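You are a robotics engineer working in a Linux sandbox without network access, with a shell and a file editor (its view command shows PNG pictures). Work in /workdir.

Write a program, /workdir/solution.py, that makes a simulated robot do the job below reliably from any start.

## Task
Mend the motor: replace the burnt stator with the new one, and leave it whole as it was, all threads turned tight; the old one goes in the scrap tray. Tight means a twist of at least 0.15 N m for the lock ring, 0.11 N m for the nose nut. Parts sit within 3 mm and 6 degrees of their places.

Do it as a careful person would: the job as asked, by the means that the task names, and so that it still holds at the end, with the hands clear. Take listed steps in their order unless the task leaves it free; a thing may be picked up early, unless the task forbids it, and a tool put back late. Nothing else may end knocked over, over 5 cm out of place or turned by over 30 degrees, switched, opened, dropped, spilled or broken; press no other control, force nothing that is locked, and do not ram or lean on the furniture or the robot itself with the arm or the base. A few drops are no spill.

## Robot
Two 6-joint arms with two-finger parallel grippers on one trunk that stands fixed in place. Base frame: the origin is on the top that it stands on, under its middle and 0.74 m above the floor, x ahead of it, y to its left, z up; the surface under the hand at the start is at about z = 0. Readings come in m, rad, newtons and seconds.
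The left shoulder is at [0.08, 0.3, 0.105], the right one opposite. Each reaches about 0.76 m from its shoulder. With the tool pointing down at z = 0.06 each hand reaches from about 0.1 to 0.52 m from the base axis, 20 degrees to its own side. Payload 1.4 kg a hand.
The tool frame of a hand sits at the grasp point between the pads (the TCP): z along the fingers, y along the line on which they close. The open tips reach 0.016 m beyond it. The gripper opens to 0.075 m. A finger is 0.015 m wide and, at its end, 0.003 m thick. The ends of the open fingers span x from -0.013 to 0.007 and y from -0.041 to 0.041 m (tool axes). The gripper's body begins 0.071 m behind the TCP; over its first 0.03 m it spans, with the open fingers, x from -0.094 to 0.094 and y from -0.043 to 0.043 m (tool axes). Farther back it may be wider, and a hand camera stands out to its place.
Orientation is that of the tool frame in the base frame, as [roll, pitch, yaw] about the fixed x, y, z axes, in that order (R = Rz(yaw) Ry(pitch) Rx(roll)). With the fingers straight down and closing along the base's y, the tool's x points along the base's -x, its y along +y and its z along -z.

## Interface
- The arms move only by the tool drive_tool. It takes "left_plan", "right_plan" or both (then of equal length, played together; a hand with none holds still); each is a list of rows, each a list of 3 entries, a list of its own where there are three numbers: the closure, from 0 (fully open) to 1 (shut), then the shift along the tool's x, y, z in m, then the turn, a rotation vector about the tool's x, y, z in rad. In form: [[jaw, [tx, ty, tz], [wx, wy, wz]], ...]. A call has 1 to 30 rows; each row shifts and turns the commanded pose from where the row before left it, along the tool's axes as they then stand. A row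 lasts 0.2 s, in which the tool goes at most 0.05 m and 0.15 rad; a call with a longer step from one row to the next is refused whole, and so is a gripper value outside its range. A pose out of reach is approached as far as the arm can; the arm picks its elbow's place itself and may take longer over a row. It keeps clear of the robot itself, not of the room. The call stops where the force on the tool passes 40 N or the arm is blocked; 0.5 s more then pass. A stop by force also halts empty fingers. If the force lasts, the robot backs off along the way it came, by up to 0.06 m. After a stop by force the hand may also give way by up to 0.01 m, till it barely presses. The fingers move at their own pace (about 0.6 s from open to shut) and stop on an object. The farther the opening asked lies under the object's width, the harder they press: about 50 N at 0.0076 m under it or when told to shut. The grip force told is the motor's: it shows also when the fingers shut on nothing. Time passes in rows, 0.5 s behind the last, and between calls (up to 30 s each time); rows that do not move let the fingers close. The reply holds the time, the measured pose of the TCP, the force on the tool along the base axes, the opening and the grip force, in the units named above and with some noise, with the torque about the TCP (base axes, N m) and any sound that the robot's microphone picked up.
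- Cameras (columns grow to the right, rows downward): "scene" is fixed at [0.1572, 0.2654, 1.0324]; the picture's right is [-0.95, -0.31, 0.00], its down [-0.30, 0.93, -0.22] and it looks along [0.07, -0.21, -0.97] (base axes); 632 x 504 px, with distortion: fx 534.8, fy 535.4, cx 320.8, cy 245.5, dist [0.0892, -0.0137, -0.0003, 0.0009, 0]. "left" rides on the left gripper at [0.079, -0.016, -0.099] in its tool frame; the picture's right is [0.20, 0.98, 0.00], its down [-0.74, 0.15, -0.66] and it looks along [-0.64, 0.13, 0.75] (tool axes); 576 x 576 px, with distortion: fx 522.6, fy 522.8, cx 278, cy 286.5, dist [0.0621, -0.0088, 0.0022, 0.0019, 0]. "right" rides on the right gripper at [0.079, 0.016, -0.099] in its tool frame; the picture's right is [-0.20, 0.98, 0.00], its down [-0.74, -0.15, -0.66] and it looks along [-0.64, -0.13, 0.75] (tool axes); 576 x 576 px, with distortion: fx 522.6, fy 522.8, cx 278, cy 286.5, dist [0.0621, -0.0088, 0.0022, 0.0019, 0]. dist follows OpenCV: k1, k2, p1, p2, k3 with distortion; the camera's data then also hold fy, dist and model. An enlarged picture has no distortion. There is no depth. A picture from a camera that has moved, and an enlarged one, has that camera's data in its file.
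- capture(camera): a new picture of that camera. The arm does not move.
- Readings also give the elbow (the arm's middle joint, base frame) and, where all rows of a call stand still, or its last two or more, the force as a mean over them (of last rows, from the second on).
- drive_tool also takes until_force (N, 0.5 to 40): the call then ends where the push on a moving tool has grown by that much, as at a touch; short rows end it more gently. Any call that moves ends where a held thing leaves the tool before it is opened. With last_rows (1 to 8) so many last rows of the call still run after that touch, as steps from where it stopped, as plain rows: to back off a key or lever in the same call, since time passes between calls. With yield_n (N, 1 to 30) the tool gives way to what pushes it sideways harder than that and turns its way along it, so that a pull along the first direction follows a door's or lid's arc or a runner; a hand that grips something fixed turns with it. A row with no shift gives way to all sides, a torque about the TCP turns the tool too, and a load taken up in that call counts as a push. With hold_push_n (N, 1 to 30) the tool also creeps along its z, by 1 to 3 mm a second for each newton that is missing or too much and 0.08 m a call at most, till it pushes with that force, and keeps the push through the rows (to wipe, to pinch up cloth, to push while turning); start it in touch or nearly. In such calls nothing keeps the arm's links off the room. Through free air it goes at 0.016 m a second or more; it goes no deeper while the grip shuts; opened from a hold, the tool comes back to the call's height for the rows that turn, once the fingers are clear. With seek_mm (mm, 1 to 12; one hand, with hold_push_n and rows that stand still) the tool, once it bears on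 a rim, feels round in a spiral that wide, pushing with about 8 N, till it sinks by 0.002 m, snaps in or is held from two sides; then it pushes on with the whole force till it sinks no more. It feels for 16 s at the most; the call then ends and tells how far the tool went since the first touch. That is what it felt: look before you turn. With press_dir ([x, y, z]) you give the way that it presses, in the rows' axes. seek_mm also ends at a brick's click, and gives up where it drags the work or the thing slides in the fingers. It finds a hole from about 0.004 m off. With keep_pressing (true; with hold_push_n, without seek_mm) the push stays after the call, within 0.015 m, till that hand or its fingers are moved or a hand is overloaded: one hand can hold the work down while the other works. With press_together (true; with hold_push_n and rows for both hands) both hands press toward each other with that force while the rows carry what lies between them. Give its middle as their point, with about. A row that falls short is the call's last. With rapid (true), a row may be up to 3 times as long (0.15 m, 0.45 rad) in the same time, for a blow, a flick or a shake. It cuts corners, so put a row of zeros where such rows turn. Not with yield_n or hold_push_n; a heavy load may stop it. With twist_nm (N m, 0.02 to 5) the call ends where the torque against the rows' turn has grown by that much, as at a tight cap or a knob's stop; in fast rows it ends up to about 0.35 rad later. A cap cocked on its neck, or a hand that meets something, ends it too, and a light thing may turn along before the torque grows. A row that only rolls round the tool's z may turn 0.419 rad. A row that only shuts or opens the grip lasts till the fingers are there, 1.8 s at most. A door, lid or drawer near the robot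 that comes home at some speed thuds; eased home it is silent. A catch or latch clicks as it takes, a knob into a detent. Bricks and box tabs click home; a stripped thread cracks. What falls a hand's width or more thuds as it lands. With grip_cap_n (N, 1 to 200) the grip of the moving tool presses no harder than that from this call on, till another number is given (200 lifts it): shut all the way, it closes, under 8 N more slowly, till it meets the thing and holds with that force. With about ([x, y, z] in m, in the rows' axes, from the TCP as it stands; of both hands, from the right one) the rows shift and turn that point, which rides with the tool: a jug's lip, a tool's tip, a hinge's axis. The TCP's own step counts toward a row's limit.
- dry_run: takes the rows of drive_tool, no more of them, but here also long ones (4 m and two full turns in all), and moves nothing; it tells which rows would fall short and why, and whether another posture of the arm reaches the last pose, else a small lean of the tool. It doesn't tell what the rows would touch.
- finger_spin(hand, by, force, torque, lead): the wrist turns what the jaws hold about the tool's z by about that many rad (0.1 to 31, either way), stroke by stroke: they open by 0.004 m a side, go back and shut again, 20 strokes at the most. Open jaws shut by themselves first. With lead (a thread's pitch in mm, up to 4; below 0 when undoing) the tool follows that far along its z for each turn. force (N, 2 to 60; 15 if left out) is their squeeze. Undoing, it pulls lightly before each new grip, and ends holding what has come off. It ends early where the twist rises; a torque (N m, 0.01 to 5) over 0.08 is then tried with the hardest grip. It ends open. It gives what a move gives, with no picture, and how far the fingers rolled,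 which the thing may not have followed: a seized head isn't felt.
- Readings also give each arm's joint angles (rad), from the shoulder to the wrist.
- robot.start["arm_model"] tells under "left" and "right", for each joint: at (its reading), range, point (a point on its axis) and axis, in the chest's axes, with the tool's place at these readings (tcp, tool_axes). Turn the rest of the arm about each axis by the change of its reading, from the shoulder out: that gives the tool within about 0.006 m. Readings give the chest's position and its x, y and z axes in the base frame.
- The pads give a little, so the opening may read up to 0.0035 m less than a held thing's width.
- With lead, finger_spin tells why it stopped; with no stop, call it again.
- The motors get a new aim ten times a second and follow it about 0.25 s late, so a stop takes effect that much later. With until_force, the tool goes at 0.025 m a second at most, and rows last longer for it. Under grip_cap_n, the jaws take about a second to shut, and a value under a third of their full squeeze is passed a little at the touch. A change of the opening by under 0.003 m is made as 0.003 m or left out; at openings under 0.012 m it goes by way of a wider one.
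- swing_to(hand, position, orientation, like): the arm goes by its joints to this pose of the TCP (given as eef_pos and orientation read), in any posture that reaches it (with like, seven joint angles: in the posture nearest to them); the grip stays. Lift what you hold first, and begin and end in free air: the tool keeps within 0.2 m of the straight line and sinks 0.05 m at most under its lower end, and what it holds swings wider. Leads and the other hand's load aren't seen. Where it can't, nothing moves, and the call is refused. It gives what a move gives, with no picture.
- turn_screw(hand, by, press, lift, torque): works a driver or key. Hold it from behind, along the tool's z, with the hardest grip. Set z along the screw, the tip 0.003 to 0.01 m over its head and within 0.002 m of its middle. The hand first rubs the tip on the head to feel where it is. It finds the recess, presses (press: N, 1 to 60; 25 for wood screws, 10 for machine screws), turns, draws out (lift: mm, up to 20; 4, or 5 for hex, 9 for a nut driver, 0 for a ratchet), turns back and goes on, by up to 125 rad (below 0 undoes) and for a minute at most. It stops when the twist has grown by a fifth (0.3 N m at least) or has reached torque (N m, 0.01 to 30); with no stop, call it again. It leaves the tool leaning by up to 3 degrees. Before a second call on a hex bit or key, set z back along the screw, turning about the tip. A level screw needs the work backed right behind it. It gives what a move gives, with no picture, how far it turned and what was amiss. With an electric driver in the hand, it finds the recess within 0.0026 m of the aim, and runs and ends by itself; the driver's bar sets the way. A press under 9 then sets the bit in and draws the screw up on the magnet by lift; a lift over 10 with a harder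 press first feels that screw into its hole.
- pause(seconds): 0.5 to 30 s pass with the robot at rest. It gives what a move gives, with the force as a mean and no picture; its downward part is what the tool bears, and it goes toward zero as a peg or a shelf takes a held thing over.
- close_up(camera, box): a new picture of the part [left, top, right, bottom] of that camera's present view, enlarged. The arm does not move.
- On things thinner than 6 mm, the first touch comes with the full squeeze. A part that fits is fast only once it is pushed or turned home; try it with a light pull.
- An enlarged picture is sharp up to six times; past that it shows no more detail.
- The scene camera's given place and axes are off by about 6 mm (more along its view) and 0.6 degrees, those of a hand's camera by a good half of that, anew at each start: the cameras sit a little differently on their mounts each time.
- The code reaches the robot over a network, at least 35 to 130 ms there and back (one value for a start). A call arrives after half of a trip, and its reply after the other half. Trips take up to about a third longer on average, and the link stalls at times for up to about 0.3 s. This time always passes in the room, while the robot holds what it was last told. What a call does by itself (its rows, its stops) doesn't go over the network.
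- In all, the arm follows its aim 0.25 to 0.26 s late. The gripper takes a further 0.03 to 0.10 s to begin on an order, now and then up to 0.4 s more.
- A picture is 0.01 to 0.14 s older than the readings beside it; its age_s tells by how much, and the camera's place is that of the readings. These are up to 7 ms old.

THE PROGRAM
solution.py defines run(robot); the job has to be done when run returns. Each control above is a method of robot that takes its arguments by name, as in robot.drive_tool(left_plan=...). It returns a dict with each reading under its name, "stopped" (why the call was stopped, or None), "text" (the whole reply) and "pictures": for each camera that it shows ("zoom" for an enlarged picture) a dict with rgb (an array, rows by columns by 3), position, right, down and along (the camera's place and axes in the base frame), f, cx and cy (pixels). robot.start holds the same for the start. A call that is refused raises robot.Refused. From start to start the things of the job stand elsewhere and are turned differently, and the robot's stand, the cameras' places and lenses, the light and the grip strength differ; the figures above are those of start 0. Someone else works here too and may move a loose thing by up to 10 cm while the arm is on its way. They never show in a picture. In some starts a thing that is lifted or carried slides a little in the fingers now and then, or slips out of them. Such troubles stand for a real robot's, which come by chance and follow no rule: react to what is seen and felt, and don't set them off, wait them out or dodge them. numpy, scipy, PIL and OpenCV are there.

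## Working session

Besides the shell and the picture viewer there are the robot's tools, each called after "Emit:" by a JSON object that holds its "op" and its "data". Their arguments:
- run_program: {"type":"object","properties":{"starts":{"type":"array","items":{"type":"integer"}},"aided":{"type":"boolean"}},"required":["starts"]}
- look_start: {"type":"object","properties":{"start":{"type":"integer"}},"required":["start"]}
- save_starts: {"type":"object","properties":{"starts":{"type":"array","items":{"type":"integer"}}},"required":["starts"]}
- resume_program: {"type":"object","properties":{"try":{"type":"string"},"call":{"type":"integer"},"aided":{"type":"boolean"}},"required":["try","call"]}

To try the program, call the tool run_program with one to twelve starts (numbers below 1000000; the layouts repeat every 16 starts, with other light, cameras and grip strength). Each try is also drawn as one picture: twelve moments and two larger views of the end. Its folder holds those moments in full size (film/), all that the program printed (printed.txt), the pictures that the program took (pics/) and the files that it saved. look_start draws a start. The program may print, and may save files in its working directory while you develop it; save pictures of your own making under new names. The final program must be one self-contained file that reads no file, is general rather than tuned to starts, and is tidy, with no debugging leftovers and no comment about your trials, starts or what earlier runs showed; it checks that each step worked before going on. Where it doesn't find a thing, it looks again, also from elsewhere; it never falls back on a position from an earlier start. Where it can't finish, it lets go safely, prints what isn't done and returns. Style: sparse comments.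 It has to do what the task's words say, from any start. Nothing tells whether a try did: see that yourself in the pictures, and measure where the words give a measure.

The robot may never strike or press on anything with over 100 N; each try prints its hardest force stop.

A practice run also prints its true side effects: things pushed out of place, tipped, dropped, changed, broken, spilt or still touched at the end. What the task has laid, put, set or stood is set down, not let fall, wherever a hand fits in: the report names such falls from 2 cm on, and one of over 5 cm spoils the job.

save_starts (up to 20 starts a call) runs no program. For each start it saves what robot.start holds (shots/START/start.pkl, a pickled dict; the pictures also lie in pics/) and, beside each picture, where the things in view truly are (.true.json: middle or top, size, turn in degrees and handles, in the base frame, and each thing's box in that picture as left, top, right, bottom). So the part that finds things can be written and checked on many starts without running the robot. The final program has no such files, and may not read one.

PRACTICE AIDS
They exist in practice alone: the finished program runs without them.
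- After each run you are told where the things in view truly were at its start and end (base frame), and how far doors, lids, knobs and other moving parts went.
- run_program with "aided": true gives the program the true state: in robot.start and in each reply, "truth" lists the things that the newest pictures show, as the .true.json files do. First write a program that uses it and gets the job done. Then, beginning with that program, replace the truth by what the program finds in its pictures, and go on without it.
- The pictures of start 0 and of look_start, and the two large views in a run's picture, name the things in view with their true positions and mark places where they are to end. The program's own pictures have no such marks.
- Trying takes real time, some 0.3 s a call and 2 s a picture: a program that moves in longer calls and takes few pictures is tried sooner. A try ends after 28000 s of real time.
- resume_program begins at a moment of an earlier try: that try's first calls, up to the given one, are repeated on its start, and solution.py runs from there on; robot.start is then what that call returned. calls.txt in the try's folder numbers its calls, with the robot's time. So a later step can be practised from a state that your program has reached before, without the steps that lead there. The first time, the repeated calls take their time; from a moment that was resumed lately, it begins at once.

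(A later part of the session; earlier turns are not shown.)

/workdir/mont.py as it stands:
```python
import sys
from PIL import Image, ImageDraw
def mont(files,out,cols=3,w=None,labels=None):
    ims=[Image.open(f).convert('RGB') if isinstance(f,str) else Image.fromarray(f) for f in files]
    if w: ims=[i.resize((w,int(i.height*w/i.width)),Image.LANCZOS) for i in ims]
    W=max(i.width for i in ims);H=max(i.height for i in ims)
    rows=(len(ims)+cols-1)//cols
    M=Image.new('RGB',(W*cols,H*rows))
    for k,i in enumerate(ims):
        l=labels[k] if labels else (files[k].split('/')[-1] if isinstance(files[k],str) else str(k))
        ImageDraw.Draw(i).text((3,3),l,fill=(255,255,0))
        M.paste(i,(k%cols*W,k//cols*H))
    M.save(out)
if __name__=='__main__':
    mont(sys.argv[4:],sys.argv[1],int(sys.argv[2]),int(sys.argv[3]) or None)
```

```bash
cd /workdir && sed -n 1,380p src/40_job.py
```

```text
# ---------------------------------------------------------------- what stands on the table

LEANS = np.arange(-6, 9) * 0.075
ANY_LEAN = {lean: abs(lean) for lean in np.arange(-8, 12) * 0.075}
ROLLS = np.arange(-10, 11) * 0.195
FIRM, HARD = 35, 200
TRAY_FLOOR = 4 * MM


def is_upright(pose):
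    return pose[2, 2] > np.cos(0.1)


def opening(kind):
    return min(OPEN, 2 * kind.radius + 20 * MM)


class Bench:
    """What is known of the things on the table."""
    MAP = cells(0.32) + [0.22, 0.32, 0]

    def __init__(self, hand):
        self.hand = hand
        self.stack = {kind: kind.seat for kind in (NUT, WASHER, PROPELLER, BELL, SPACER, RING, OLD)}
        self.places = {}
        self.tray = self.leaflet = None
        self.blades = 0.0
        self.bare = np.zeros(self.MAP.shape[:2], bool)

    @property
    def axis(self):
        return self.hand.motor[:2, 3]

    def things(self, but):
        stacked = {kind: flat(self.axis, self.blades, z) for kind, z in {BASE: 0, **self.stack}.items()}
        return [(kind, pose) for kind, pose in {**self.places, **stacked}.items() if kind is not but]

    def solids(self, but=None):
        """Upright prisms: pose, half sides, corner radius and height."""
        motor = self.hand.motor
        solids = [(motor, PLATE[:2], 0, PLATE[2]), (motor, 0, 4 * MM, SHAFT_TIP)]
        for kind, pose in self.things(but):
            centre = middle(kind, pose)
            outline = ((0.113, 0), 14 * MM) if kind is PROPELLER else (0, kind.radius)
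            solids.append((flat(centre, bearing(pose[:2, 0])), *outline, 2 * centre[2] - lowest(kind, pose)))
        return solids

    def in_tray(self, points):
        """How far the points lie inside the tray's rim."""
        return -beyond(apply(inverse(self.tray), points), TRAY.half, TRAY.radius)

    def off_leaflet(self, points):
        """How far the points lie before or beside the leaflet's sloping face."""
        if self.leaflet is None:
            return np.ones(1)
        x, y, z = apply(inverse(self.leaflet), points).T
        return np.maximum(abs(x) - 0.215, 0.342 * z - 0.94 * (y + LEAFLET.half[1]))

    def clearance(self, points, but=None, floor=-1.0):
        """The least distance from the points to anything that rises above floor."""
        z = points[:, 2]
        gaps = [np.maximum(beyond(apply(inverse(pose), points), half, radius), z - top)
                for pose, half, radius, top in self.solids(but) if top > floor + 4 * MM]
        if self.tray is not None:
            gaps.append(np.maximum(abs(self.in_tray(points) - 3 * MM) - 4 * MM, z - 25 * MM))
        return min(np.min(gaps, initial=1.0), self.off_leaflet(points).min())

    def rests(self, kind, spot, eye):
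        """Where a part that shows at this spot of the table may rest: on the mat, in the tray or on the motor."""
        seen, solids = spot[:3, 3] + UP * kind.patch.level, self.solids(kind)
        for floor in sorted({0.0, TRAY_FLOOR} | {top for *_, top in solids if top < SHAFT_TIP}):
            point = seen + (eye - seen) * floor / (eye - seen)[2]
            under = [top for pose, half, radius, top in solids if beyond(apply(inverse(pose), point), half, radius) < 0]
            in_tray = self.tray is not None and self.in_tray(point) > 0
            if max(under + [TRAY_FLOOR * in_tray]) == floor:
                yield frame([*point[:2], floor], spot[:3, :3])

    def hide_known(self, view, but):
        """Mask the held part and every other whose place is known."""
        hand = self.hand
        for kind, pose in self.things(but) + ([(hand.held, hand.pose @ hand.hold)] if hand.held else []):
            view.hidden |= covered(view, kind.bulk, pose)
        return view

    def sight(self, kind, view, near, reach, least=0.45):
        """The pose of a loose part, or of the tray, within reach of a place in this view; None if it is not there."""
        self.hide_known(view, kind)
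        if kind is TRAY:
            return next(iter(TRAY.find([view], near, reach, HALF_TURN)), None)
        edges, found = Edges(view), [(least, None)]
        for spot in kind.patch.find([view], near, reach, HALF_TURN if kind is PROPELLER else (0.0,), count=3):
            for rest in self.rests(kind, spot, view.pose[:3, 3]):
                match, pose = edges.lying(kind, rest)
                found.append((merit(view, kind, match, pose), pose))
        pose = max(found, key=first)[1]
        return self.along_blades([view], pose) if kind is PROPELLER and pose is not None else pose

    @staticmethod
    def along_blades(views, pose, swing=6):
        """The propeller's pose with its x axis turned onto the blades."""
        yaws = bearing(pose[:2, 0]) + np.arange(-swing, swing + 0.1) * DEG
        found = PROPELLER.patch.find(views, pose[:2, 3], CELL / 4, yaws, pose[2, 3])
        return found[0] if found else pose

    def hide_shaft(self, view, kind, foot):
        """Mask the stretch of the shaft that stands out of a part."""
        top = foot + kind.height
        for radius, end in ((4.2 * MM, SHAFT_TIP), (7.6 * MM, SLEEVE_TOP)):
            if top < end:
                view.hidden |= covered(view, lathe([(radius, top + MM), (radius, end)]), self.hand.motor)
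        return view

    def level_on_shaft(self, kind, view):
        """The height of the part's foot if this view shows it on the shaft, else None."""
        self.hide_shaft(view, kind, kind.seat + 2 * MM)
        rises = UP * np.arange(-2 * MM, SHAFT_TIP + MM - kind.seat, MM / 3)[:, None]
        match, pose = Edges(view).fit(kind, [flat(self.axis, 0, kind.seat)], rises, [0.2 * MM, 0.2 * MM, MM] + [0.005] * 3)
        return pose[2, 3] if match > 0.25 and colour_shares(view, kind, pose)[0] > 0.15 else None

    def still_bare(self, view, kind, pose):
        """Whether this view shows only mat where the part is to stand; if not, the map is put right."""
        mat, seen = laid_flat([self.hide_known(view, kind)], is_mat, self.MAP)
        near = norm((self.MAP - middle(kind, pose))[..., :2], 2) < kind.radius + 15 * MM
        taken = near & (cv2.blur(seen - mat, (3, 3)) > 0.9)
        self.bare &= ~taken
        return not taken.any()

    def free_spots(self, kind, rolls, now):
        """Places and hand yaws for laying a part on bare mat, those near the motor and the present roll first."""
        room = ndimage.distance_transform_edt(np.pad(self.bare, 1))[1:-1, 1:-1] * CELL
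        outline = np.linspace(-0.115, 0.115, 17) if kind is PROPELLER else np.zeros(1)
        spots = [(self.hand.chain.base + r * heading(az), az + roll, abs(roll - now))
                 for r in np.arange(0.2, 0.38, 0.02) for az in np.arange(-0.9, 1.3, 0.07) for roll in rolls]
        for xy, yaw, _ in sorted(spots, key=lambda spot: norm(spot[0] - self.axis) + 0.04 * spot[2]):
            points = np.r_[xy, 0] + np.r_[heading(yaw), 0] * outline[:, None]
            index = np.clip(np.round((points - self.MAP[0, 0])[:, :2] / CELL), 0, len(room) - 1).astype(int)
            if room[tuple(index.T)].min() > kind.radius + 30 * MM and self.clearance(points, kind) > kind.radius + 35 * MM:
                yield xy, yaw


# ---------------------------------------------------------------- the job

NEAR_SWEEP = [(0.19, az, 0.19, 0, 0.2) for az in (0.8, 0.4, 0, -0.4, -0.8, -1.15)]
FAR_SWEEP = [(0.25, az, 0.24, 0, 0.5) for az in (-1.1, -0.7, -0.3, 0.1, 0.5, 0.9)]
INNER_SWEEP = [(0.19, az, 0.15, roll, 0) for az, roll in ((0.4, 1.5), (0.4, -1.5), (-0.4, -1.5), (-1.1, -1.5))]


class Job:
    def __init__(self, robot):
        self.robot, self.hand = robot, Hand(robot)
        self.bench = Bench(self.hand)
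        self.scene_shift = np.zeros(3)
        self.yaws = {}
        self.todo = [('take off', kind) for kind in self.bench.stack]
        self.todo += [('put on', kind) for kind in (NEW, RING, SPACER, BELL, PROPELLER, WASHER, NUT)]

    def mend(self):
        while self.todo:
            verb, kind = self.todo[0]
            self.persist(self.take_off if verb == 'take off' else self.put_on, kind)
            self.todo.pop(0)

    def persist(self, step, kind):
        for attempt in range(9):
            try:
                if self.hand.held and kind not in self.bench.stack:
                    if step == self.put_on and attempt % 2 == 0:
                        self.park(kind)
                elif attempt:
                    self.recover(kind)
                return step(kind)
            except Mishap as mishap:
                reason = str(mishap)
        raise Trouble(reason)

    def recover(self, kind):
        """Find out where the part is after a mishap."""
        hand, bench = self.hand, self.bench
        here = hand.pose[:2, 3]
        hand.open(opening(kind))
        if kind in bench.stack or norm(here - bench.axis) < 0.05:
            if self.inspect(kind):
                return
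        self.search(kind, bench.places[kind][:2, 3] if kind in bench.places else here)

    def retire(self):
        """Put down what is held and take the hand clear."""
        hand = self.hand
        kind = hand.held
        try:
            if kind and kind not in self.bench.stack:
                self.park(kind)
        except (Mishap, Trouble):
            pass
        hand.open(OPEN)
        hand.travel(hand_down(hand.chain.base + [0.26, 0], 0.15, 0))

    # -- looking round

    def scene(self):
        view = View(self.robot.capture(camera='scene')['pictures']['scene'])
        view.pose = shifted(view.given, self.scene_shift)
        return view

    def sweep(self, lookouts):
        hand = self.hand
        for r, az, z, roll, lean in lookouts:
            pose = self.choose([hand_down(hand.chain.base + r * heading(az), z, az + roll, lean)], OPEN, spare=0.0)
            if pose is not None:
                hand.travel(pose)
                yield hand.look()

    def watch(self, xy, rolls):
        """A view from above a place, or None if the arm cannot get there."""
        hand, az = self.hand, self.hand.azimuth(xy)
        poses = (backed(grip_pose(xy - short * heading(az + roll), 0, az + roll, lean), z)
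                 for z, short in ((0.124, 0.025), (0.09, 0.01)) for roll in rolls for lean in (0, 0.15, 0.3, 0.45, -0.2))
        pose = self.choose(poses, hand.width, spare=0.04)
        if pose is None:
            return None
        hand.travel(pose)
        return hand.look()

    def survey(self):
        hand, bench = self.hand, self.bench
        scene, views, seated = self.scene(), [], False
        for lookouts in (NEAR_SWEEP, FAR_SWEEP, INNER_SWEEP):
            views += self.sweep(lookouts)
            seated = seated or hand.learn_seat(views)
            close = seated and (self.find_motor([scene]) or self.find_motor(views))
            if close:
                break
        else:
            raise Trouble('the fingertips or the motor cannot be made out')
        for view in views + close:
            view.pose = hand.camera(view, hand.state)
        yaw = hand.state[hand.MOTOR][2]
        for plate in PLATE_PATCH.find([scene], bench.axis, 0.03, [yaw]):
            self.scene_shift = hand.motor[:3, 3] - plate[:3, 3]
            scene.pose = shifted(scene.given, self.scene_shift)
        views += close + [scene]
        bench.blades = bearing(bench.along_blades(views[:-1], flat(bench.axis, yaw, PROPELLER.seat), 90)[:2, 0])
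        bench.bare = cv2.blur(laid_flat(views, is_mat, bench.MAP)[0], (3, 3)) > 0.25
        bench.leaflet = next(iter(LEAFLET.find(views, (0.48, 0), 0.25, np.arange(-200, -40, 4) * DEG)), None)
        bench.tray = next(iter(TRAY.find(views, (0.25, 0.05), 0.3, HALF_TURN)), None)
        spots = self.spots(NEW, views)
        self.search(NEW, spots[0] if spots else None)

    def find_motor(self, views):
        """Close views of the motor's plate that agree with each other; none if it is not found."""
        hand = self.hand
        for plate in PLATE_PATCH.find(views, hand.chain.base + 0.33 * heading(-0.4), 0.25, HALF_TURN, count=2):
            before, close = (hand.state.copy(), hand.cov), []
            for roll in (0, -0.9, 0.9, 0):
                view = self.watch(plate[:2, 3], [roll])
                if view and not close:
                    guess = plate_near(view, plate)
                    hand.state[hand.MOTOR] = *guess[:2, 3], bearing(guess[:2, 0])
                if view and hand.learn_plate(view, rough=True):
                    close, plate = close + [view], hand.motor
            if len(close) > 1:
                return close
            hand.state, hand.cov = before
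        return []

    def spots(self, kind, views):
        """Places within the arm's reach where the views show the colour and size of a thing."""
        patch, base = TRAY if kind is TRAY else kind.patch, self.hand.chain.base
        yaws = HALF_TURN[::3] if kind in (TRAY, PROPELLER) else (0.0,)
        found = (pose[:3, 3] for pose in patch.find(views, base + [0.15, -0.1], 0.45, yaws, count=6))
        return [at[:2] for at in found if 0.09 < norm(at[:2] - base) < 0.55 and self.bench.off_leaflet(at) > 0][:3]

    def guesses(self, kind, near):
        if near is not None:
            yield near
        yield from self.spots(kind, [self.scene()])
        for view in self.sweep(NEAR_SWEEP + FAR_SWEEP + INNER_SWEEP):
            yield from self.spots(kind, [view])
        yield from self.spots(kind, [self.scene()])

    def search(self, kind, near):
        """Look for a loose part or the tray until it is seen from above."""
        self.bench.places.pop(kind, None)
        for least, rolls in ((0.68, (0, 0.8, -0.8, 1.5, -1.5)), (0.58, (1.5, 0.8, -0.8)), (0.45, (-1.5, -0.8, 0.8))):
            tried = []
            for guess in self.guesses(kind, near):
                if all(norm(guess - xy) > 15 * MM for xy in tried):
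                    tried.append(guess)
                    if self.look_for(kind, guess, rolls, least):
                        return
        raise Trouble('the %s cannot be found' % ('scrap tray' if kind is TRAY else kind.name))

    def look_for(self, kind, guess, rolls, least):
        bench = self.bench
        view = self.watch(guess, rolls)
        pose = view and bench.sight(kind, view, guess, 0.12, least)
        if pose is None:
            return False
        if kind is TRAY:
            bench.tray = pose
        elif self.closely(kind, view, pose)[0] + kind.ragged > least - 0.15:
            bench.places[kind] = pose
        return kind is TRAY or kind in bench.places

    def closely(self, kind, view, pose):
        """The match and the pose of a loose part in an enlarged picture."""
        spread = [2 * MM] * 3 + [0.01 if is_upright(pose) else 0.05] * 3
        return Edges(self.hand.zoom(view, kind, pose)).sharpen(kind, pose, spread)

    def choose(self, poses, width, but=None, floor=-1.0, spare=0.1):
        """The first of the tool poses that is clear of everything and within reach; tight fits come last."""
        hand, points, tight = self.hand, hand_points(width), []
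        for pose in poses:
            at = apply(pose, points)
            room = min(self.bench.clearance(at, but, floor), at[points[:, 2] < -0.06, 2].min())
            if 2 * MM < room <= 12 * MM:
                tight.append((-room, pose))
            elif room > 12 * MM and hand.margin(pose) > spare and hand.can_reach(pose):
                return pose
        tight = (pose for _, pose in sorted(tight, key=first))
        return next((pose for pose in tight if hand.margin(pose) > spare and hand.can_reach(pose)), None)

    # -- on the table

    def fetch(self, kind):
        """Pick a part up so that it can go on the shaft; one that lies badly is first stood on a better spot."""
        for _ in range(4):
            leans = {lean: cost for cost, _, lean in reversed(self.shaft_grips(kind))}
            if is_upright(self.bench.places[kind]) and self.pick(kind, leans):
                return
            self.pick_anyhow(kind)
            self.park(kind)
        raise Trouble('the %s cannot be stood upright' % kind.name)

    def pick_anyhow(self, kind):
        if not self.pick(kind, ANY_LEAN):
            raise Mishap('the %s lies out of reach' % kind.name)

    def pick(self, kind, leans):
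        """Take a loose part with one of the leans, which come with their costs. False if no grip is possible."""
        hand, bench = self.hand, self.bench
        pose = bench.places[kind]
        az = hand.azimuth(pose[:2, 3])
        on_side = abs(pose[2, 2]) < 0.6

        def aim(pose, yaw, lean):
            if on_side or kind is PROPELLER:
                yaw += wrap(bearing(pose[:2, 2 if on_side else 0]) - yaw, np.pi)
            return grip_pose(middle(kind, pose)[:2], lowest(kind, pose) + (kind.tips if kind is BELL else 0.8 * MM), yaw, lean)

        def hold(pose, tool):
            hold = inverse(tool) @ pose
            flip = frame(UP * kind.height, DOWN)
            return hold @ flip if kind.two_way and hold[2, 2] > 0 else hold

        options = []
        for yaw in az + (np.array([-np.pi / 2, np.pi / 2]) if on_side or kind is PROPELLER else ROLLS):
            for lean, cost in leans.items():
                tool = aim(pose, yaw, lean)
                cost = hold(pose, tool)[2, 2] if on_side or pose[2, 2] < 0 else cost + 0.1 * abs(wrap(hand_yaw(tool) - self.yaws.get(kind, az)))
                options.append((cost, tool))
        if hand.width < opening(kind) - 3 * MM or hand.width > opening(kind) + 3 * MM:
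            hand.open(opening(kind))
        tool = self.choose((tool for _, tool in sorted(options, key=first)), opening(kind), kind, lowest(kind, pose))
        if tool is None:
            return False
        yaw, lean = hand_yaw(tool), -hand.stance(tool)[5]
        for rise, go in ((0.045, hand.travel), (0.012, hand.move)):
            go(backed(tool, rise))
            view = hand.look()
            seen = bench.sight(kind, view, middle(kind, pose)[:2], 0.02)
            if seen is None or abs(abs(seen[2, 2]) - abs(pose[2, 2])) > 0.4:
                raise Mishap('the %s is not where it was' % kind.name)
            if rise < 0.02:
                match, sharp = self.closely(kind, view, seen)
                seen = sharp if match > 0.3 else seen
            pose = bench.places[kind] = seen
            tool = aim(pose, yaw, lean)
```

```bash
cd /workdir && sed -n 380,700p src/40_job.py
```

```text
            tool = aim(pose, yaw, lean)
        hand.come_down(tool, (6 * MM, 2.5 * MM, 0))
        hand.shut(kind, hand.pose @ hold(pose, hand.pose), FIRM)
        del bench.places[kind]
        hand.shift(UP * 12 * MM, step=0.01)
        return True

    def rest_pose(self, xy, floor, yaw, lean):
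        """Tool pose at which the held part, or else a fingertip, just touches the floor at xy."""
        hand = self.hand
        tool = hand_down((0, 0), 0, yaw, lean)
        low = min(lowest(hand.held, tool @ hand.hold), apply(tool, FINGER[:, 0])[:, 2].min() + 0.5 * MM)
        return shifted(tool, np.r_[xy - middle(hand.held, tool @ hand.hold)[:2], floor - low])

    def park(self, kind):
        """Stand the held part on bare mat. If it cannot be righted yet, lay it so that the next grip can."""
        hand = self.hand
        lean, roll = hand.lean, hand.stance(hand.pose)[3]
        if abs(lean) > 1.25:
            lean -= np.sign(lean) * np.pi / 2
        rolls = (-1.5, 1.5) if abs(hand.lean) > 0.65 else ROLLS[::2]
        spots = self.bench.free_spots(kind, rolls, roll)
        tool = self.choose((self.rest_pose(xy, 0, yaw, np.clip(lean, -0.65, 0.65)) for xy, yaw in spots), opening(kind))
        if tool is None:
            raise Trouble('there is no room for the ' + kind.name)
        hand.travel(backed(tool, 0.05))
        if not self.bench.still_bare(hand.look(), kind, tool @ hand.hold):
            raise Mishap('something lies in the way')
        self.set_down(kind, tool, opening(kind))

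    def scrap(self, kind):
        hand, bench = self.hand, self.bench
        width, lean = 2 * kind.radius + 12 * MM, wrap(hand.lean, np.pi / 2)
        options = sorted((abs(tip) + 0.1 * abs(roll), roll, tip) for roll in ROLLS for tip in (0, 0.15, 0.3, -0.15, -0.3))
        if bench.tray is None:
            self.search(TRAY, None)
        for _ in range(4):
            xy = bench.tray[:2, 3]
            poses = (self.rest_pose(xy, TRAY_FLOOR, hand.azimuth(xy) + roll, lean + tip) for _, roll, tip in options)
            tool = self.choose(poses, width)
            if tool is None:
                raise Trouble('the scrap tray is out of reach')
            hand.travel(backed(tool, 0.05))
            tray = bench.sight(TRAY, hand.look(), xy, 0.03)
            if tray is None:
                self.search(TRAY, xy)
                continue
            bench.tray = tray
            if norm(tray[:2, 3] - xy) < 7 * MM:
                break
        else:
            raise Mishap('the scrap tray is not where it was')
        self.set_down(kind, tool, width)
        if bench.in_tray(middle(kind, bench.places[kind])) < 15 * MM:
            raise Mishap('the %s is not in the tray' % kind.name)

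    def set_down(self, kind, tool, width):
        """Lower the held part until it bears, let go and see that it stands there."""
        hand, bench = self.hand, self.bench
        hand.travel(shifted(tool, UP * 12 * MM))
        for step in np.array([14, 4, 4, 4]) * MM:
            if hand.shift(UP * -step, step=0.005) > 2 * MM - step:
                break
        pose = hand.pose @ hand.hold
        if hand.pose[2, 3] - tool[2, 3] > 10 * MM:
            bench.bare[norm(bench.MAP - pose[:3, 3], 2) < 0.05] = False
            raise Mishap('something lies in the way')
        hand.drive([hand.read])
        hand.open(width)
        bench.places[kind], self.yaws[kind] = pose, hand_yaw(tool)
        hand.move(backed(hand.pose, kind.height + 0.02))
        seen = bench.sight(kind, hand.look(), middle(kind, pose)[:2], 0.02)
        if seen is None:
            raise Mishap('the %s did not stay where it was put' % kind.name)
        bench.places[kind] = seen

    # -- on the shaft

    def within_reach(self, kind, z, rolls, lean):
        axis = self.bench.axis
        return all(self.hand.margin(grip_pose(axis, z + kind.tips, self.hand.azimuth(axis) + roll, lean)) > 0.06 for roll in rolls)

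    def stroke(self, kind, lean):
        """How far the hand can turn a threaded part to either side."""
        z = kind.seat + kind.turns * PITCH + 5 * MM
        return next((half for half in np.arange(1.95, 0.5, -0.15) if self.within_reach(kind, z, np.array([1, -1, 0, 0.5]) * half, lean)), 0)

    def shaft_grips(self, kind, leans=LEANS):
        """Cost, roll and lean of the grips with which a part can go up and down the shaft, the cheapest first."""
        blades = wrap(self.bench.blades - self.hand.azimuth(self.bench.axis), np.pi)
        rolls = (blades, blades - np.sign(blades) * np.pi) if kind is PROPELLER else (0, 1.5, -1.5)
        grips = []
        for lean in leans:
            roll = next((roll for roll in rolls if self.within_reach(kind, SHAFT_TIP + 12 * MM, [roll], lean)), None)
            half = self.stroke(kind, lean) if kind.turns and roll is not None else 2
            if roll is not None and half:
                grips.append((abs(lean) + 0.05 * abs(roll) + 2 - half, roll, lean))
        return sorted(grips)

    def inspect(self, kind, grip=None):
        """Look at the part on the shaft from just above, with open fingers. False if it is not there."""
        hand, bench = self.hand, self.bench
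        if grip is None:
            grips = self.shaft_grips(kind)
            if not grips:
                raise Trouble('the motor is out of reach')
            grip = grips[0][1:]
        if abs(hand.width - opening(kind)) > 3 * MM:
            hand.open(opening(kind))
        for rise in (8 * MM, 20 * MM):
            hand.travel(grip_pose(bench.axis, kind.seat + kind.height + rise, hand.azimuth(bench.axis) + grip[0], grip[1]))
            view = hand.look()
            hand.learn_plate(view)
            level = bench.level_on_shaft(kind, view)
            if level is not None:
                bench.places.pop(kind, None)
                bench.stack[kind] = kind.seat if level < kind.seat + 2 * MM else level
                return True
        bench.stack.pop(kind, None)
        return False

    def grasp(self, kind, force, roll=None):
        """Close on a part on the shaft, from just above it or after a stroke."""
        hand, bench = self.hand, self.bench
        az, z = hand.azimuth(bench.axis), bench.stack[kind]
        now, lean = wrap(hand_yaw(hand.pose) - az), LEANS[abs(LEANS + hand.stance(hand.pose)[5]).argmin()]
        if roll is None:
            roll = now
        else:
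            rolls = np.linspace(now, roll, int(abs(roll - now) / 0.27) + 2)
            hand.move(*(grip_pose(bench.axis, z + kind.tips + 4 * MM, az + a, lean) for a in rolls), swing=0.3, rest=1, rapid=True)
            hand.learn_plate(hand.look())
        hand.come_down(grip_pose(bench.axis, z + kind.tips, az + roll, lean), (6 * MM, 2.5 * MM, 0) if roll == now else (0,))
        hand.shut(kind, flat(bench.axis, az + roll, z), force)

    def twirl(self, roll, bias, **options):
        """Turn the held part along its thread to this roll, bearing up or down by bias. True if it came tight."""
        hand, axis = self.hand, self.bench.axis
        az, foot = hand.azimuth(axis), hand.foot
        now = wrap(hand_yaw(hand.pose) - az)
        rolls = np.linspace(now, roll, int(abs(roll - now) / 0.14) + 2)[1:]
        poses = (hand.carry_pose(axis, foot + bias + (a - now) / (2 * np.pi) * PITCH, az + a) for a in rolls)
        tight = hand.drive([hand.as_read(pose) for pose in poses], **options)
        kind = hand.held
        level = self.bench.stack[kind] + (wrap(hand_yaw(hand.pose) - az) - now) / (2 * np.pi) * PITCH
        self.bench.stack[kind] = np.clip(level, kind.seat, kind.seat + kind.turns * PITCH)
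        return tight

    def comes_away(self, foot):
        """Pull lightly at the held part: whether it rises clear of the height that its thread would keep it at."""
        hand = self.hand
        hand.shift(UP * (foot + 12 * MM - hand.foot - (hand.aim - hand.read)[2, 3]), step=0.006)
        if hand.foot > foot + 4 * MM:
            return True
        hand.drive([hand.read])
        return False

    def take_off(self, kind):
        hand, bench = self.hand, self.bench
        if kind in bench.stack:
            if not self.inspect(kind):
                raise Mishap('the %s is not on the shaft' % kind.name)
            if kind.turns:
                self.unscrew(kind)
            else:
                self.grasp(kind, FIRM)
            del bench.stack[kind]
            yaw = hand_yaw(hand.pose)
            hand.move(*(hand.carry_pose(bench.axis, z, yaw) for z in np.linspace(hand.foot, SHAFT_TIP + 12 * MM, 4)[1:]), step=0.015)
        elif not hand.held:
            pose = bench.places[kind]
            in_tray = bench.tray is not None and bench.in_tray(middle(kind, pose)) > 15 * MM
            if kind is OLD and in_tray:
                if not (hand.dropped and self.pick(kind, ANY_LEAN)):
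                    return
            elif kind is not OLD and not in_tray and lowest(kind, pose) < 4 * MM and abs(pose[2, 2]) > 0.99:
                return
            else:
                self.pick_anyhow(kind)
        if kind is OLD:
            self.scrap(kind)
        else:
            self.park(kind)

    def unscrew(self, kind):
        hand = self.hand
        half = self.stroke(kind, -hand.stance(hand.pose)[5])
        for _ in range(int(kind.turns * np.pi / half) + 5):
            self.grasp(kind, HARD, -half)
            foot = hand.foot + half / np.pi * PITCH
            self.twirl(half, 2 * MM)
            if self.comes_away(foot):
                return
            hand.open(opening(kind))
        raise Trouble('the %s does not come off' % kind.name)

    def put_on(self, kind):
        hand, bench = self.hand, self.bench
        start = kind.seat + kind.turns * PITCH
        if kind not in bench.stack:
            if not hand.held:
                self.fetch(kind)
            self.offer(kind)
        elif bench.stack[kind] > start + 2 * MM:
            self.grasp(kind, FIRM)
            self.press(start)
        if kind.turns:
            self.screw_on(kind)
        elif hand.held:
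            hand.drive([hand.read])
        grip = wrap(hand_yaw(hand.pose) - hand.azimuth(bench.axis)), -hand.stance(hand.pose)[5]
        hand.open(opening(kind))
        if not self.inspect(kind, grip) or bench.stack[kind] != kind.seat:
            raise Mishap('the %s is not home' % kind.name)

    def measure(self):
        """See where the shaft is and how the part sits in the fingers."""
        hand, kind = self.hand, self.hand.held
        view = hand.look()
        hand.learn_plate(view)
        tool, foot = hand.pose, hand.foot
        pose, axes, edges = tool @ hand.hold, tool[:3, :3], Edges(self.bench.hide_shaft(view, kind, foot))
        # The fingers mirror in the nut and blur its width, and with it its distance: it is taken to slide only along them.
        free = kind is not NUT
        spread = [2 * MM if free else 0.2 * MM, MM, 2 * MM, 0.01, 0.03, 0.01]
        poses = [nudged(pose, np.r_[axes[:, 1] * y, axes[:, 1] * tilt * free]) for y in (0, -MM, MM) for tilt in (0, -0.1, 0.1)]
        pose = edges.fit(kind, poses, lattice(axes[:, 0] * (1 if free else 0.1), axes[:, 2], 7 * MM, 0.7 * MM), spread, axes)[1]
        edges = Edges(self.bench.hide_shaft(hand.zoom(view, kind, pose), kind, foot))
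        match, pose = edges.sharpen(kind, pose, spread, axes, 4 * free, np.arange(-3, 4) * 0.025)
        if match > 0.35:
            hand.hold = inverse(tool) @ pose

    def offer(self, kind):
        """Slide the held part down the shaft, to its seat or to the start of its thread."""
        hand, bench = self.hand, self.bench
        grips = self.shaft_grips(kind, [hand.lean]) if abs(hand.lean) < 0.7 else []
        if not grips:
            self.park(kind)
            raise Mishap('the %s needs another grip' % kind.name)
        roll = grips[0][1]
        if kind.turns:
            rolls = np.arange(self.stroke(kind, hand.lean), 0, -0.15)
            roll = next((a for a in rolls if self.within_reach(kind, SHAFT_TIP + 10 * MM, [a], hand.lean)), roll)
        yaw = hand.azimuth(bench.axis) + roll
        if kind is PROPELLER:
            yaw -= wrap(bearing((hand.pose @ hand.hold)[:2, 0]) - hand_yaw(hand.pose), np.pi)
        lean = hand.lean
        hand.travel(hand.carry_pose(bench.axis, SHAFT_TIP + 10 * MM, yaw))
        self.measure()
        if abs(hand.lean - lean) > 0.1:
            raise Mishap('the %s has turned in the fingers' % kind.name)
        if kind.mouth < SHAFT_TIP:
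            hand.come_down(hand.carry_pose(bench.axis, SHAFT_TIP, yaw), [3 * MM])
            hand.move(hand.carry_pose(bench.axis, kind.mouth + 10 * MM, yaw), step=0.012)
            self.measure()
        hand.come_down(hand.carry_pose(bench.axis, kind.mouth, yaw), (6 * MM, 3.5 * MM, 1.5 * MM))
        start = kind.seat + kind.turns * PITCH
        if kind is NUT:
            # Its thread starts too near the tip to tell by height; the first turn shows whether it is on.
            hand.bear_down(9 * MM)
            hand.feel_round(2.5 * MM, 4.5 * MM)
        else:
            self.press(start)
        bench.stack[kind] = start

    def press(self, z):
        """Ease the held part down the shaft to height z; where it catches, feel round for the way in."""
        hand, radii = self.hand, [2.5 * MM, 4 * MM, 5.5 * MM]
        while hand.foot > z + MM:
            before = hand.foot
            hand.bear_down(np.clip(before - z + 5 * MM, 8 * MM, 11 * MM))
            if hand.foot > max(before - 3 * MM, z + MM):
                if not radii:
                    raise Mishap('the %s does not go down the shaft' % hand.held.name)
                hand.feel_round(radii.pop(0))
                if hand.foot < z + 2.5 * MM:
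                    return

    def screw_on(self, kind):
        hand, bench = self.hand, self.bench
        half, fresh = self.stroke(kind, -hand.stance(hand.pose)[5]), hand.held
        if not half:
            raise Mishap('the hand cannot turn here')
        for _ in range(int(kind.turns * np.pi / half) + 5):
            if not hand.held:
                self.grasp(kind, FIRM, half)
            tight = self.twirl(-half, -4 * MM if fresh else -2 * MM, twist_nm=kind.twist + 0.04)
            if fresh and self.comes_away(hand.foot):
                del bench.stack[kind]
                raise Mishap('the thread of the %s did not catch' % kind.name)
            fresh = False
            hand.drive([hand.read])
            hand.open(opening(kind))
            if tight and self.tighten(kind):
                return
        raise Trouble('the %s does not come tight' % kind.name)

    def tighten(self, kind):
        """Wind the part up against its seat to about twice the twist asked for. False if it turns freely."""
        hand, axis = self.hand, self.bench.axis
        self.grasp(kind, HARD, 0.4)
        yaw, foot = hand_yaw(hand.pose), hand.foot
        for angle in np.arange(0.025, 0.6, 0.025):
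            hand.drive([hand.as_read(hand.carry_pose(axis, foot, yaw - angle))], rest=2)
            if hand.twist > 2 * kind.twist + 0.02:
                return True
        hand.open(opening(kind))
        return False


def run(robot):
    job = Job(robot)
    try:
        job.survey()
        job.mend()
    except (Mishap, Trouble, robot.Refused) as trouble:
        print('Stopped: %s. Not done: %s.' % (trouble, ', '.join('%s the %s' % (verb, kind.name) for verb, kind in job.todo)))
    try:
        job.retire()
    except (Mishap, robot.Refused) as trouble:
        print('The hand is not drawn back: %s.' % trouble)
```

```bash
cd /workdir && cat src/dev_tail.py; cat mk.py; cat rp.py; cat z1.py; cat vw.py; cat sy.sh; cat ed.py
```

```text
import pickle as _pk, time as _tm, io as _io, base64 as _b64, zlib as _zl, sys as _sys
np.set_printoptions(linewidth=220, suppress=True, precision=1)
_LOG = []
_TXT = []
_CK = {}
_VIEWS = []
_P = []
_J = []
_RESUME = None
_KINDS = ('NUT', 'WASHER', 'PROPELLER', 'BELL', 'SPACER', 'RING', 'OLD', 'NEW', 'TRAY', 'BASE')
_DEPTH = [0]


def say(*a):
    _TXT.append('#%d t%d ' % ((_P[0].n, _P[0].clock) if _P else (0, 0)) + ' ' * _DEPTH[0] + ' '.join(('%.2f' % x) if isinstance(x, float) else str(x) for x in a))


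class _Pick(_pk.Pickler):
    def persistent_id(s, o):
        if isinstance(o, _Proxy): return 'robot'
        if isinstance(o, (Kind, Patch)): return next(k for k in _KINDS if globals()[k] is o)
        if isinstance(o, type) and o.__module__ == _Proxy.__module__ and globals().get(o.__name__) is o: return o.__name__


class _Unpick(_pk.Unpickler):
    def persistent_load(s, k):
        return _P[0] if k == 'robot' else globals()[k]


def _dump(obj):
    b = _io.BytesIO(); _Pick(b, 4).dump(obj); return _zl.compress(b.getvalue())


def checkpoint(tag, obj):
    _CK[tag] = (_P[0].n, _dump((_P[0].n, _P[0].truth, obj)))


def truth(name):
    t = _P[0].truth.get('long propeller' if name == 'propeller' else name)
    return t and '{%s z%s yaw %s tilt %s n%d}' % (t['centre'][:2], t['foot_top_z'][0], t['yaw'], t['tilt'], t['n'])


class _Proxy:
    def __init__(s, robot):
        s._r = robot; s.start = robot.start; s.Refused = robot.Refused; s.n = 0; s.truth = {}; s.clock = 0
        s._keep('start', {}, robot.start)

    def _keep(s, name, kw, r):
        s.clock = r.get('clock', s.clock)
        for t in r.get('truth', []):
            if 'centre' in t: s.truth[t['name']] = dict(t, n=s.n)
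        _LOG.append((s.n, name, kw, {k: (v if k != 'pictures' else {c: {a: b for a, b in p.items() if a != 'rgb'} for c, p in v.items()}) for k, v in r.items()}))

    def __getattr__(s, name):
        f = getattr(s._r, name)

        def g(**kw):
            r = f(**kw); s.n += 1; s._keep(name, kw, r)
            extra = [l for l in r['text'].split('\n') if l and not l.startswith(('left_', 'right_', 'chest', 'clock', 'left joints', 'truth', 'stops so far', 'every row'))]
            if name not in ('capture', 'close_up') and (r.get('stopped') or extra):
                say('!!', name, str(extra)[:230])
            return r
        return g


def _short(x):
    if isinstance(x, Kind): return x.name.split()[-1]
    if isinstance(x, np.ndarray) and x.shape == (4, 4): return 'T%s tilt %.0f yaw %.0f' % (x[:3, 3] * 1e3, np.degrees(np.arccos(min(1, abs(x[2, 2])))), bearing(x[:2, 0]) / DEG)
    if isinstance(x, np.ndarray) and x.shape == (2,): return str(x * 1e3)
    if isinstance(x, (bool, np.bool_)) or x is None: return str(x)
    if isinstance(x, (float, int, np.floating)): return '%.4g' % x
    if isinstance(x, tuple) and len(x) < 4: return '(' + ' '.join(_short(v) for v in x) + ')'
    return '.'


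def _state():
    h = _J[0].hand; s = h.stance(h.pose)
    t = '| tcp%s r%.2f l%.2f w%.1f' % (np.r_[s[:2] - h.motor[:2, 3], s[2]] * 1e3, s[3], -s[5], h.width * 1e3)
    if h.held: t += ' foot%s hold%s %.1f' % (((h.pose @ h.hold)[:3, 3] - h.motor[:3, 3]) * 1e3, h.hold[:3, 3] * 1e3, h.lean / DEG)
    return t + ' tw%.2f' % h.twist


def _trace(cls, name, enter=False, state=True, real=False):
    f = getattr(cls, name)

    def g(self, *a, **kw):
        head = name + '(' + ' '.join(_short(x) for x in a) + ')'
        if enter: say(head); _DEPTH[0] += 1
        try:
            r = f(self, *a, **kw)
        except (Mishap, Trouble) as e:
            if not getattr(e, 'told', 0): say('** %s in %s: %s' % (type(e).__name__, head, str(e)[:150]), _state()); e.told = 1
            raise
        finally:
            if enter: _DEPTH[0] -= 1
        if not enter: say(head, '->', _short(r), _state() if state else '', (truth(a[0].name) or '') if real and isinstance(a[0], Kind) else '')
        return r
    setattr(cls, name, g)


for _n in 'survey take_off put_on recover search fetch pick park scrap offer unscrew screw_on retire'.split(): _trace(Job, _n, True)
for _n in 'twirl comes_away measure press tighten set_down'.split(): _trace(Job, _n)
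_trace(Hand, 'shut'); _trace(Hand, 'feel_round'); _trace(Hand, 'learn_seat', state=False)
_trace(Bench, 'still_bare', state=False); _trace(Bench, 'sight', state=False, real=True); _trace(Bench, 'level_on_shaft', state=False, real=True); _trace(Edges, 'sharpen', state=False)
_look, _learn, _persist, _scene = Hand.look, Hand.learn_plate, Job.persist, Job.scene


def _keepview(h, v, tag):
    v.rec = dict(n=_P[0].n, tag=tag, name=_J[0].todo[0][1].name if _J[0].todo else None, gain=v.gain, f=v.f, c=v.c, k=v.k, pose=v.pose, given=v.given, q=h.q, play=h.swivel - h.q[0], tool=h.pose, motor=h.motor, width=h.width, hold=h.hold if h.held else None, truth=dict(_P[0].truth))
    _VIEWS.append(v.rec); return v


def _learn2(h, v, *a, **kw):
    before = h.pose; ok = _learn(h, v, *a, **kw); d = gap(h.pose, before)
    v.rec.update(pose=v.pose, tool=h.pose, motor=h.motor)
    if not ok or kw or norm(d[:3]) > 1.2 * MM: say('plate', ok, d * ([1e3] * 3 + [57.3] * 3), h.state[h.MOTOR] * [1e3, 1e3, 57.3])
    return ok


def _persist2(job, step, kind):
    checkpoint(job.todo[0][0].split()[1] + '_' + kind.name.split()[-1], job)
    return _persist(job, step, kind)


Hand.look = lambda h, box=None: _keepview(h, _look(h, box), _sys._getframe(1).f_code.co_name if not box else 'zoom_' + _sys._getframe(2).f_code.co_name)
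_zoom = Hand.zoom


def _zoom2(h, view, kind, pose):
    v = _zoom(h, view, kind, pose); v.rec['part'] = pose; return v


Hand.zoom = _zoom2
Job.scene = lambda job: _keepview(job.hand, _scene(job), 'scene')
Hand.learn_plate, Job.persist = _learn2, _persist2
_init = Job.__init__
Job.__init__ = lambda job, robot: (_J.append(job), _init(job, robot))[1]
_run = run


def run(robot):
    p = _Proxy(robot); _P.append(p); t = _tm.time(); c = _tm.process_time()
    try:
        if _RESUME:
            p.n, p.truth, job = _Unpick(_io.BytesIO(_zl.decompress(_b64.b64decode(_RESUME)))).load()
            _J.append(job)
            if 'resume' in globals(): resume(p, job)
            else: job.mend(); job.retire()
        else:
            _run(p)
    except Exception:
        import traceback; say(traceback.format_exc()); print(traceback.format_exc()[-600:])
    finally:
        say('real', round(_tm.time() - t), 'cpu', round(_tm.process_time() - c), 'calls', p.n)
        if _J: checkpoint('end', _J[0])
        _pk.dump(_LOG, open('log.pkl', 'wb')); _pk.dump(_CK, open('ck.pkl', 'wb')); open('say.txt', 'w').write('\n'.join(_TXT) + '\n')
        _pk.dump(_VIEWS, open('views.pkl', 'wb'))
# usage: mk.py "files" [run tag]
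import sys,pickle,base64,ast
src=''.join(open('/workdir/src/'+f+'.py').read() for f in sys.argv[1].split())+open('/workdir/src/dev_tail.py').read()
if len(sys.argv)>2:
    n,b=pickle.load(open('/workdir/runs/%s/ck.pkl'%sys.argv[2],'rb'))[sys.argv[3]]
    src=src.replace('_RESUME = None','_RESUME = %r'%base64.b64encode(b).decode());print('resume at call',n)
ast.parse(src);open('/workdir/solution.py','w').write(src)
from lib import *
import numpy as np
from mont import mont
g=load_src('10_base.py','20_plate.py','25_parts.py','30_hand.py','40_job.py');globals().update(g)
np.set_printoptions(linewidth=220,suppress=True,precision=1)
K={k.name:k for k in (NUT,WASHER,PROPELLER,BELL,SPACER,RING,OLD,NEW)}
class Fake:
    def __init__(s,run):
        s.L=pickle.load(open('runs/%s/log.pkl'%run,'rb'));s.V={v['n']:v for v in views(run)}
        s.start=dict(s.L[0][3]);s.start['pictures']={'left':pic('runs/%s/pics/000_left'%run)};s.n=0
    def capture(s,camera): return {'pictures':{camera:pic(s.V[s.n]['file'])}}
    def close_up(s,camera,box): return {'pictures':{'zoom':pic(s.V[s.n]['file'])}}
    def play(s,hand,upto=10**6):
        for n,name,kw,r in s.L[1:]:
            if n>upto:return
            s.n=n
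            if 'left_eef_pos' in r: hand.take(r)
            if n in s.V and s.V[n]['tag']!='scene' and not s.V[n]['tag'].startswith('zoom'): yield n,s.V[n]['tag']
def overlay(hand,w):
    im=np.clip(w.rgb,0,255).astype(np.uint8);M=hand.motor
    P=np.vstack([plate_outline(apply(inverse(M),w.pose[:3,3]))[0],SCREWS,[[0,0,.103],[0,0,.088]]])
    for p in w.project(apply(M,P)):
        if abs(p).max()<2000: cv2.circle(im,tuple(p.round().astype(int)),2,(255,255,0),-1)
    return im
if __name__=='__main__':
    F=Fake(sys.argv[1]);h=Hand(F);seated=False;ims=[];vs=[];found=False
    for n,tag in F.play(h,int(sys.argv[2])):
        if tag=='sweep':
            w=h.look();vs.append(w);seated=seated or h.learn_seat(w);continue
        if not found:
            p=PLATE_PATCH.find(vs,h.chain.base+0.33*heading(-0.4),0.25,HALF_TURN,count=2)[0];h.state[h.MOTOR]=*p[:2,3],bearing(p[:2,0]);found=True
        w=h.look();ok=h.learn_plate(w,tag=='watch');print(n,tag,ok,h.state[h.MOTOR]*[1e3,1e3,57.3],'off',h.state[:6]*57.3,'sag',h.state[6:9]*57.3,'seat',h.state[9:15]*([1e3]*3+[57.3]*3));ims.append(overlay(h,w))
    mont(ims,'tmp/m.png',3,576)
from lib import *
import numpy as np
from mont import mont
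g=load_src('10_base.py','20_plate.py','25_parts.py','30_hand.py','40_job.py');globals().update(g)
np.set_printoptions(linewidth=220,suppress=True,precision=2)
K={k.name:k for k in (NUT,WASHER,PROPELLER,BELL,SPACER,RING,OLD,NEW)}
def draw(w,kind,pose,sc=1):
    im=np.clip(w.rgb*1.1,0,255).astype(np.uint8).copy()
    if sc!=1: im=cv2.resize(im,None,fx=sc,fy=sc,interpolation=cv2.INTER_CUBIC)
    _,at,_=Edges(w).contour(kind,pose)
    for p in at: cv2.circle(im,tuple((p*sc+(sc-1)/2).round().astype(int)),2,(255,255,0),-1)
    return im
if __name__=='__main__':
    V={v['n']:v for v in views(sys.argv[1])};ims=[]
    for n in map(int,sys.argv[2:]):
        v=V[n];w=as_view(g,v);k=K[v['name']];print(n,w.size,w.f,v['part'][:3,3]*1e3)
        ims.append(draw(w,k,flat(v['motor'][:2,3],0,k.seat)))
    mont(ims,'tmp/m.png',3,560)
import sys
from lib import *
from mont import mont
V=views(sys.argv[1])
if len(sys.argv)==2:
    print(' '.join('%d:%s/%s'%(v['n'],v['tag'],(v['name'] or '').split(' ')[-1]) for v in V))
else:
    N={v['n']:v for v in V}; a=sys.argv[3:]; box=None
    if ',' in a[0]: box=tuple(map(int,a.pop(0).split(',')))
    import numpy as np
    ims=[np.array(Image.open(N[int(i)]['file']).convert('RGB').crop(box)) for i in a]
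    mont(ims,'tmp/m.png',int(sys.argv[2]),1500//int(sys.argv[2]),a)
#!/bin/bash
# sy.sh run from to
grep -v 'twirl\|comes_away(.*False\|learn_seat\|dry_run' runs/$1/say.txt | awk -v a=${2:-0} -v b=${3:-9999} '{n=substr($1,2)+0; if(n>=a&&n<=b)print}' | sed 's/ tilt 0//g;s/ -> None |/ |/;s/  */ /g' | cut -c1-${W:-190}
def sub(p,*pairs):
    p='/workdir/src/'+p+'.py';s=open(p).read()
    for a,b in zip(pairs[::2],pairs[1::2]):
        if isinstance(a,tuple):
            i=s.index(a[0]);j=s.index(a[1],i) if a[1] else len(s);s=s[:i]+b+s[j:]
        else:
            assert s.count(a)==1,(s.count(a),a);s=s.replace(a,b)
    open(p,'w').write(s)
```

```bash
cd /workdir && cat lib.py; python3 vw.py 023_start41; python3 vw.py 023_start41 4 4 7 10 13 16 19 22 25
```

```text
import sys,glob,json,pickle,os
from PIL import Image
def load_src(*files):
    g={'__name__':'sol'}
    src=''.join(open('/workdir/src/'+f).read() for f in files)
    exec(compile(src,'sol','exec'),g);return {k:v for k,v in g.items() if k!='__name__'}
def pic(f):
    f=f[:-4] if f.endswith('.png') else f
    import numpy as np
    p=json.load(open(f+'.json'));p['rgb']=np.array(Image.open(f+'.png').convert('RGB'));return p
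def views(run):
    import numpy as np
    V=pickle.load(open('/workdir/runs/%s/views.pkl'%run,'rb'))
    F=sorted((f for f in glob.glob('/workdir/runs/%s/pics/*.png'%run) if not os.path.basename(f).startswith('000') and 'right' not in f),key=lambda f:int(os.path.basename(f).split('_')[0]))
    assert len(F)==len(V),(len(F),len(V))
    for v,f in zip(V,F): v['file']=f
    return V
def as_view(g,v):
    import numpy as np
    w=g['View'](pic(v['file']),v['gain']); w.pose=v['pose']
    if v['tag']!='scene': w.hidden=g['hand_mask'](w,g['inverse'](v['tool'])@v['pose'],v['width'])
    return w
1:scene/nut 4:sweep/nut 7:sweep/nut 10:sweep/nut 13:sweep/nut 16:sweep/nut 19:sweep/nut 22:sweep/nut 25:sweep/nut 28:sweep/nut 31:sweep/nut 34:sweep/nut 37:sweep/nut 40:sweep/nut 43:sweep/nut 46:sweep/nut 49:sweep/nut
```

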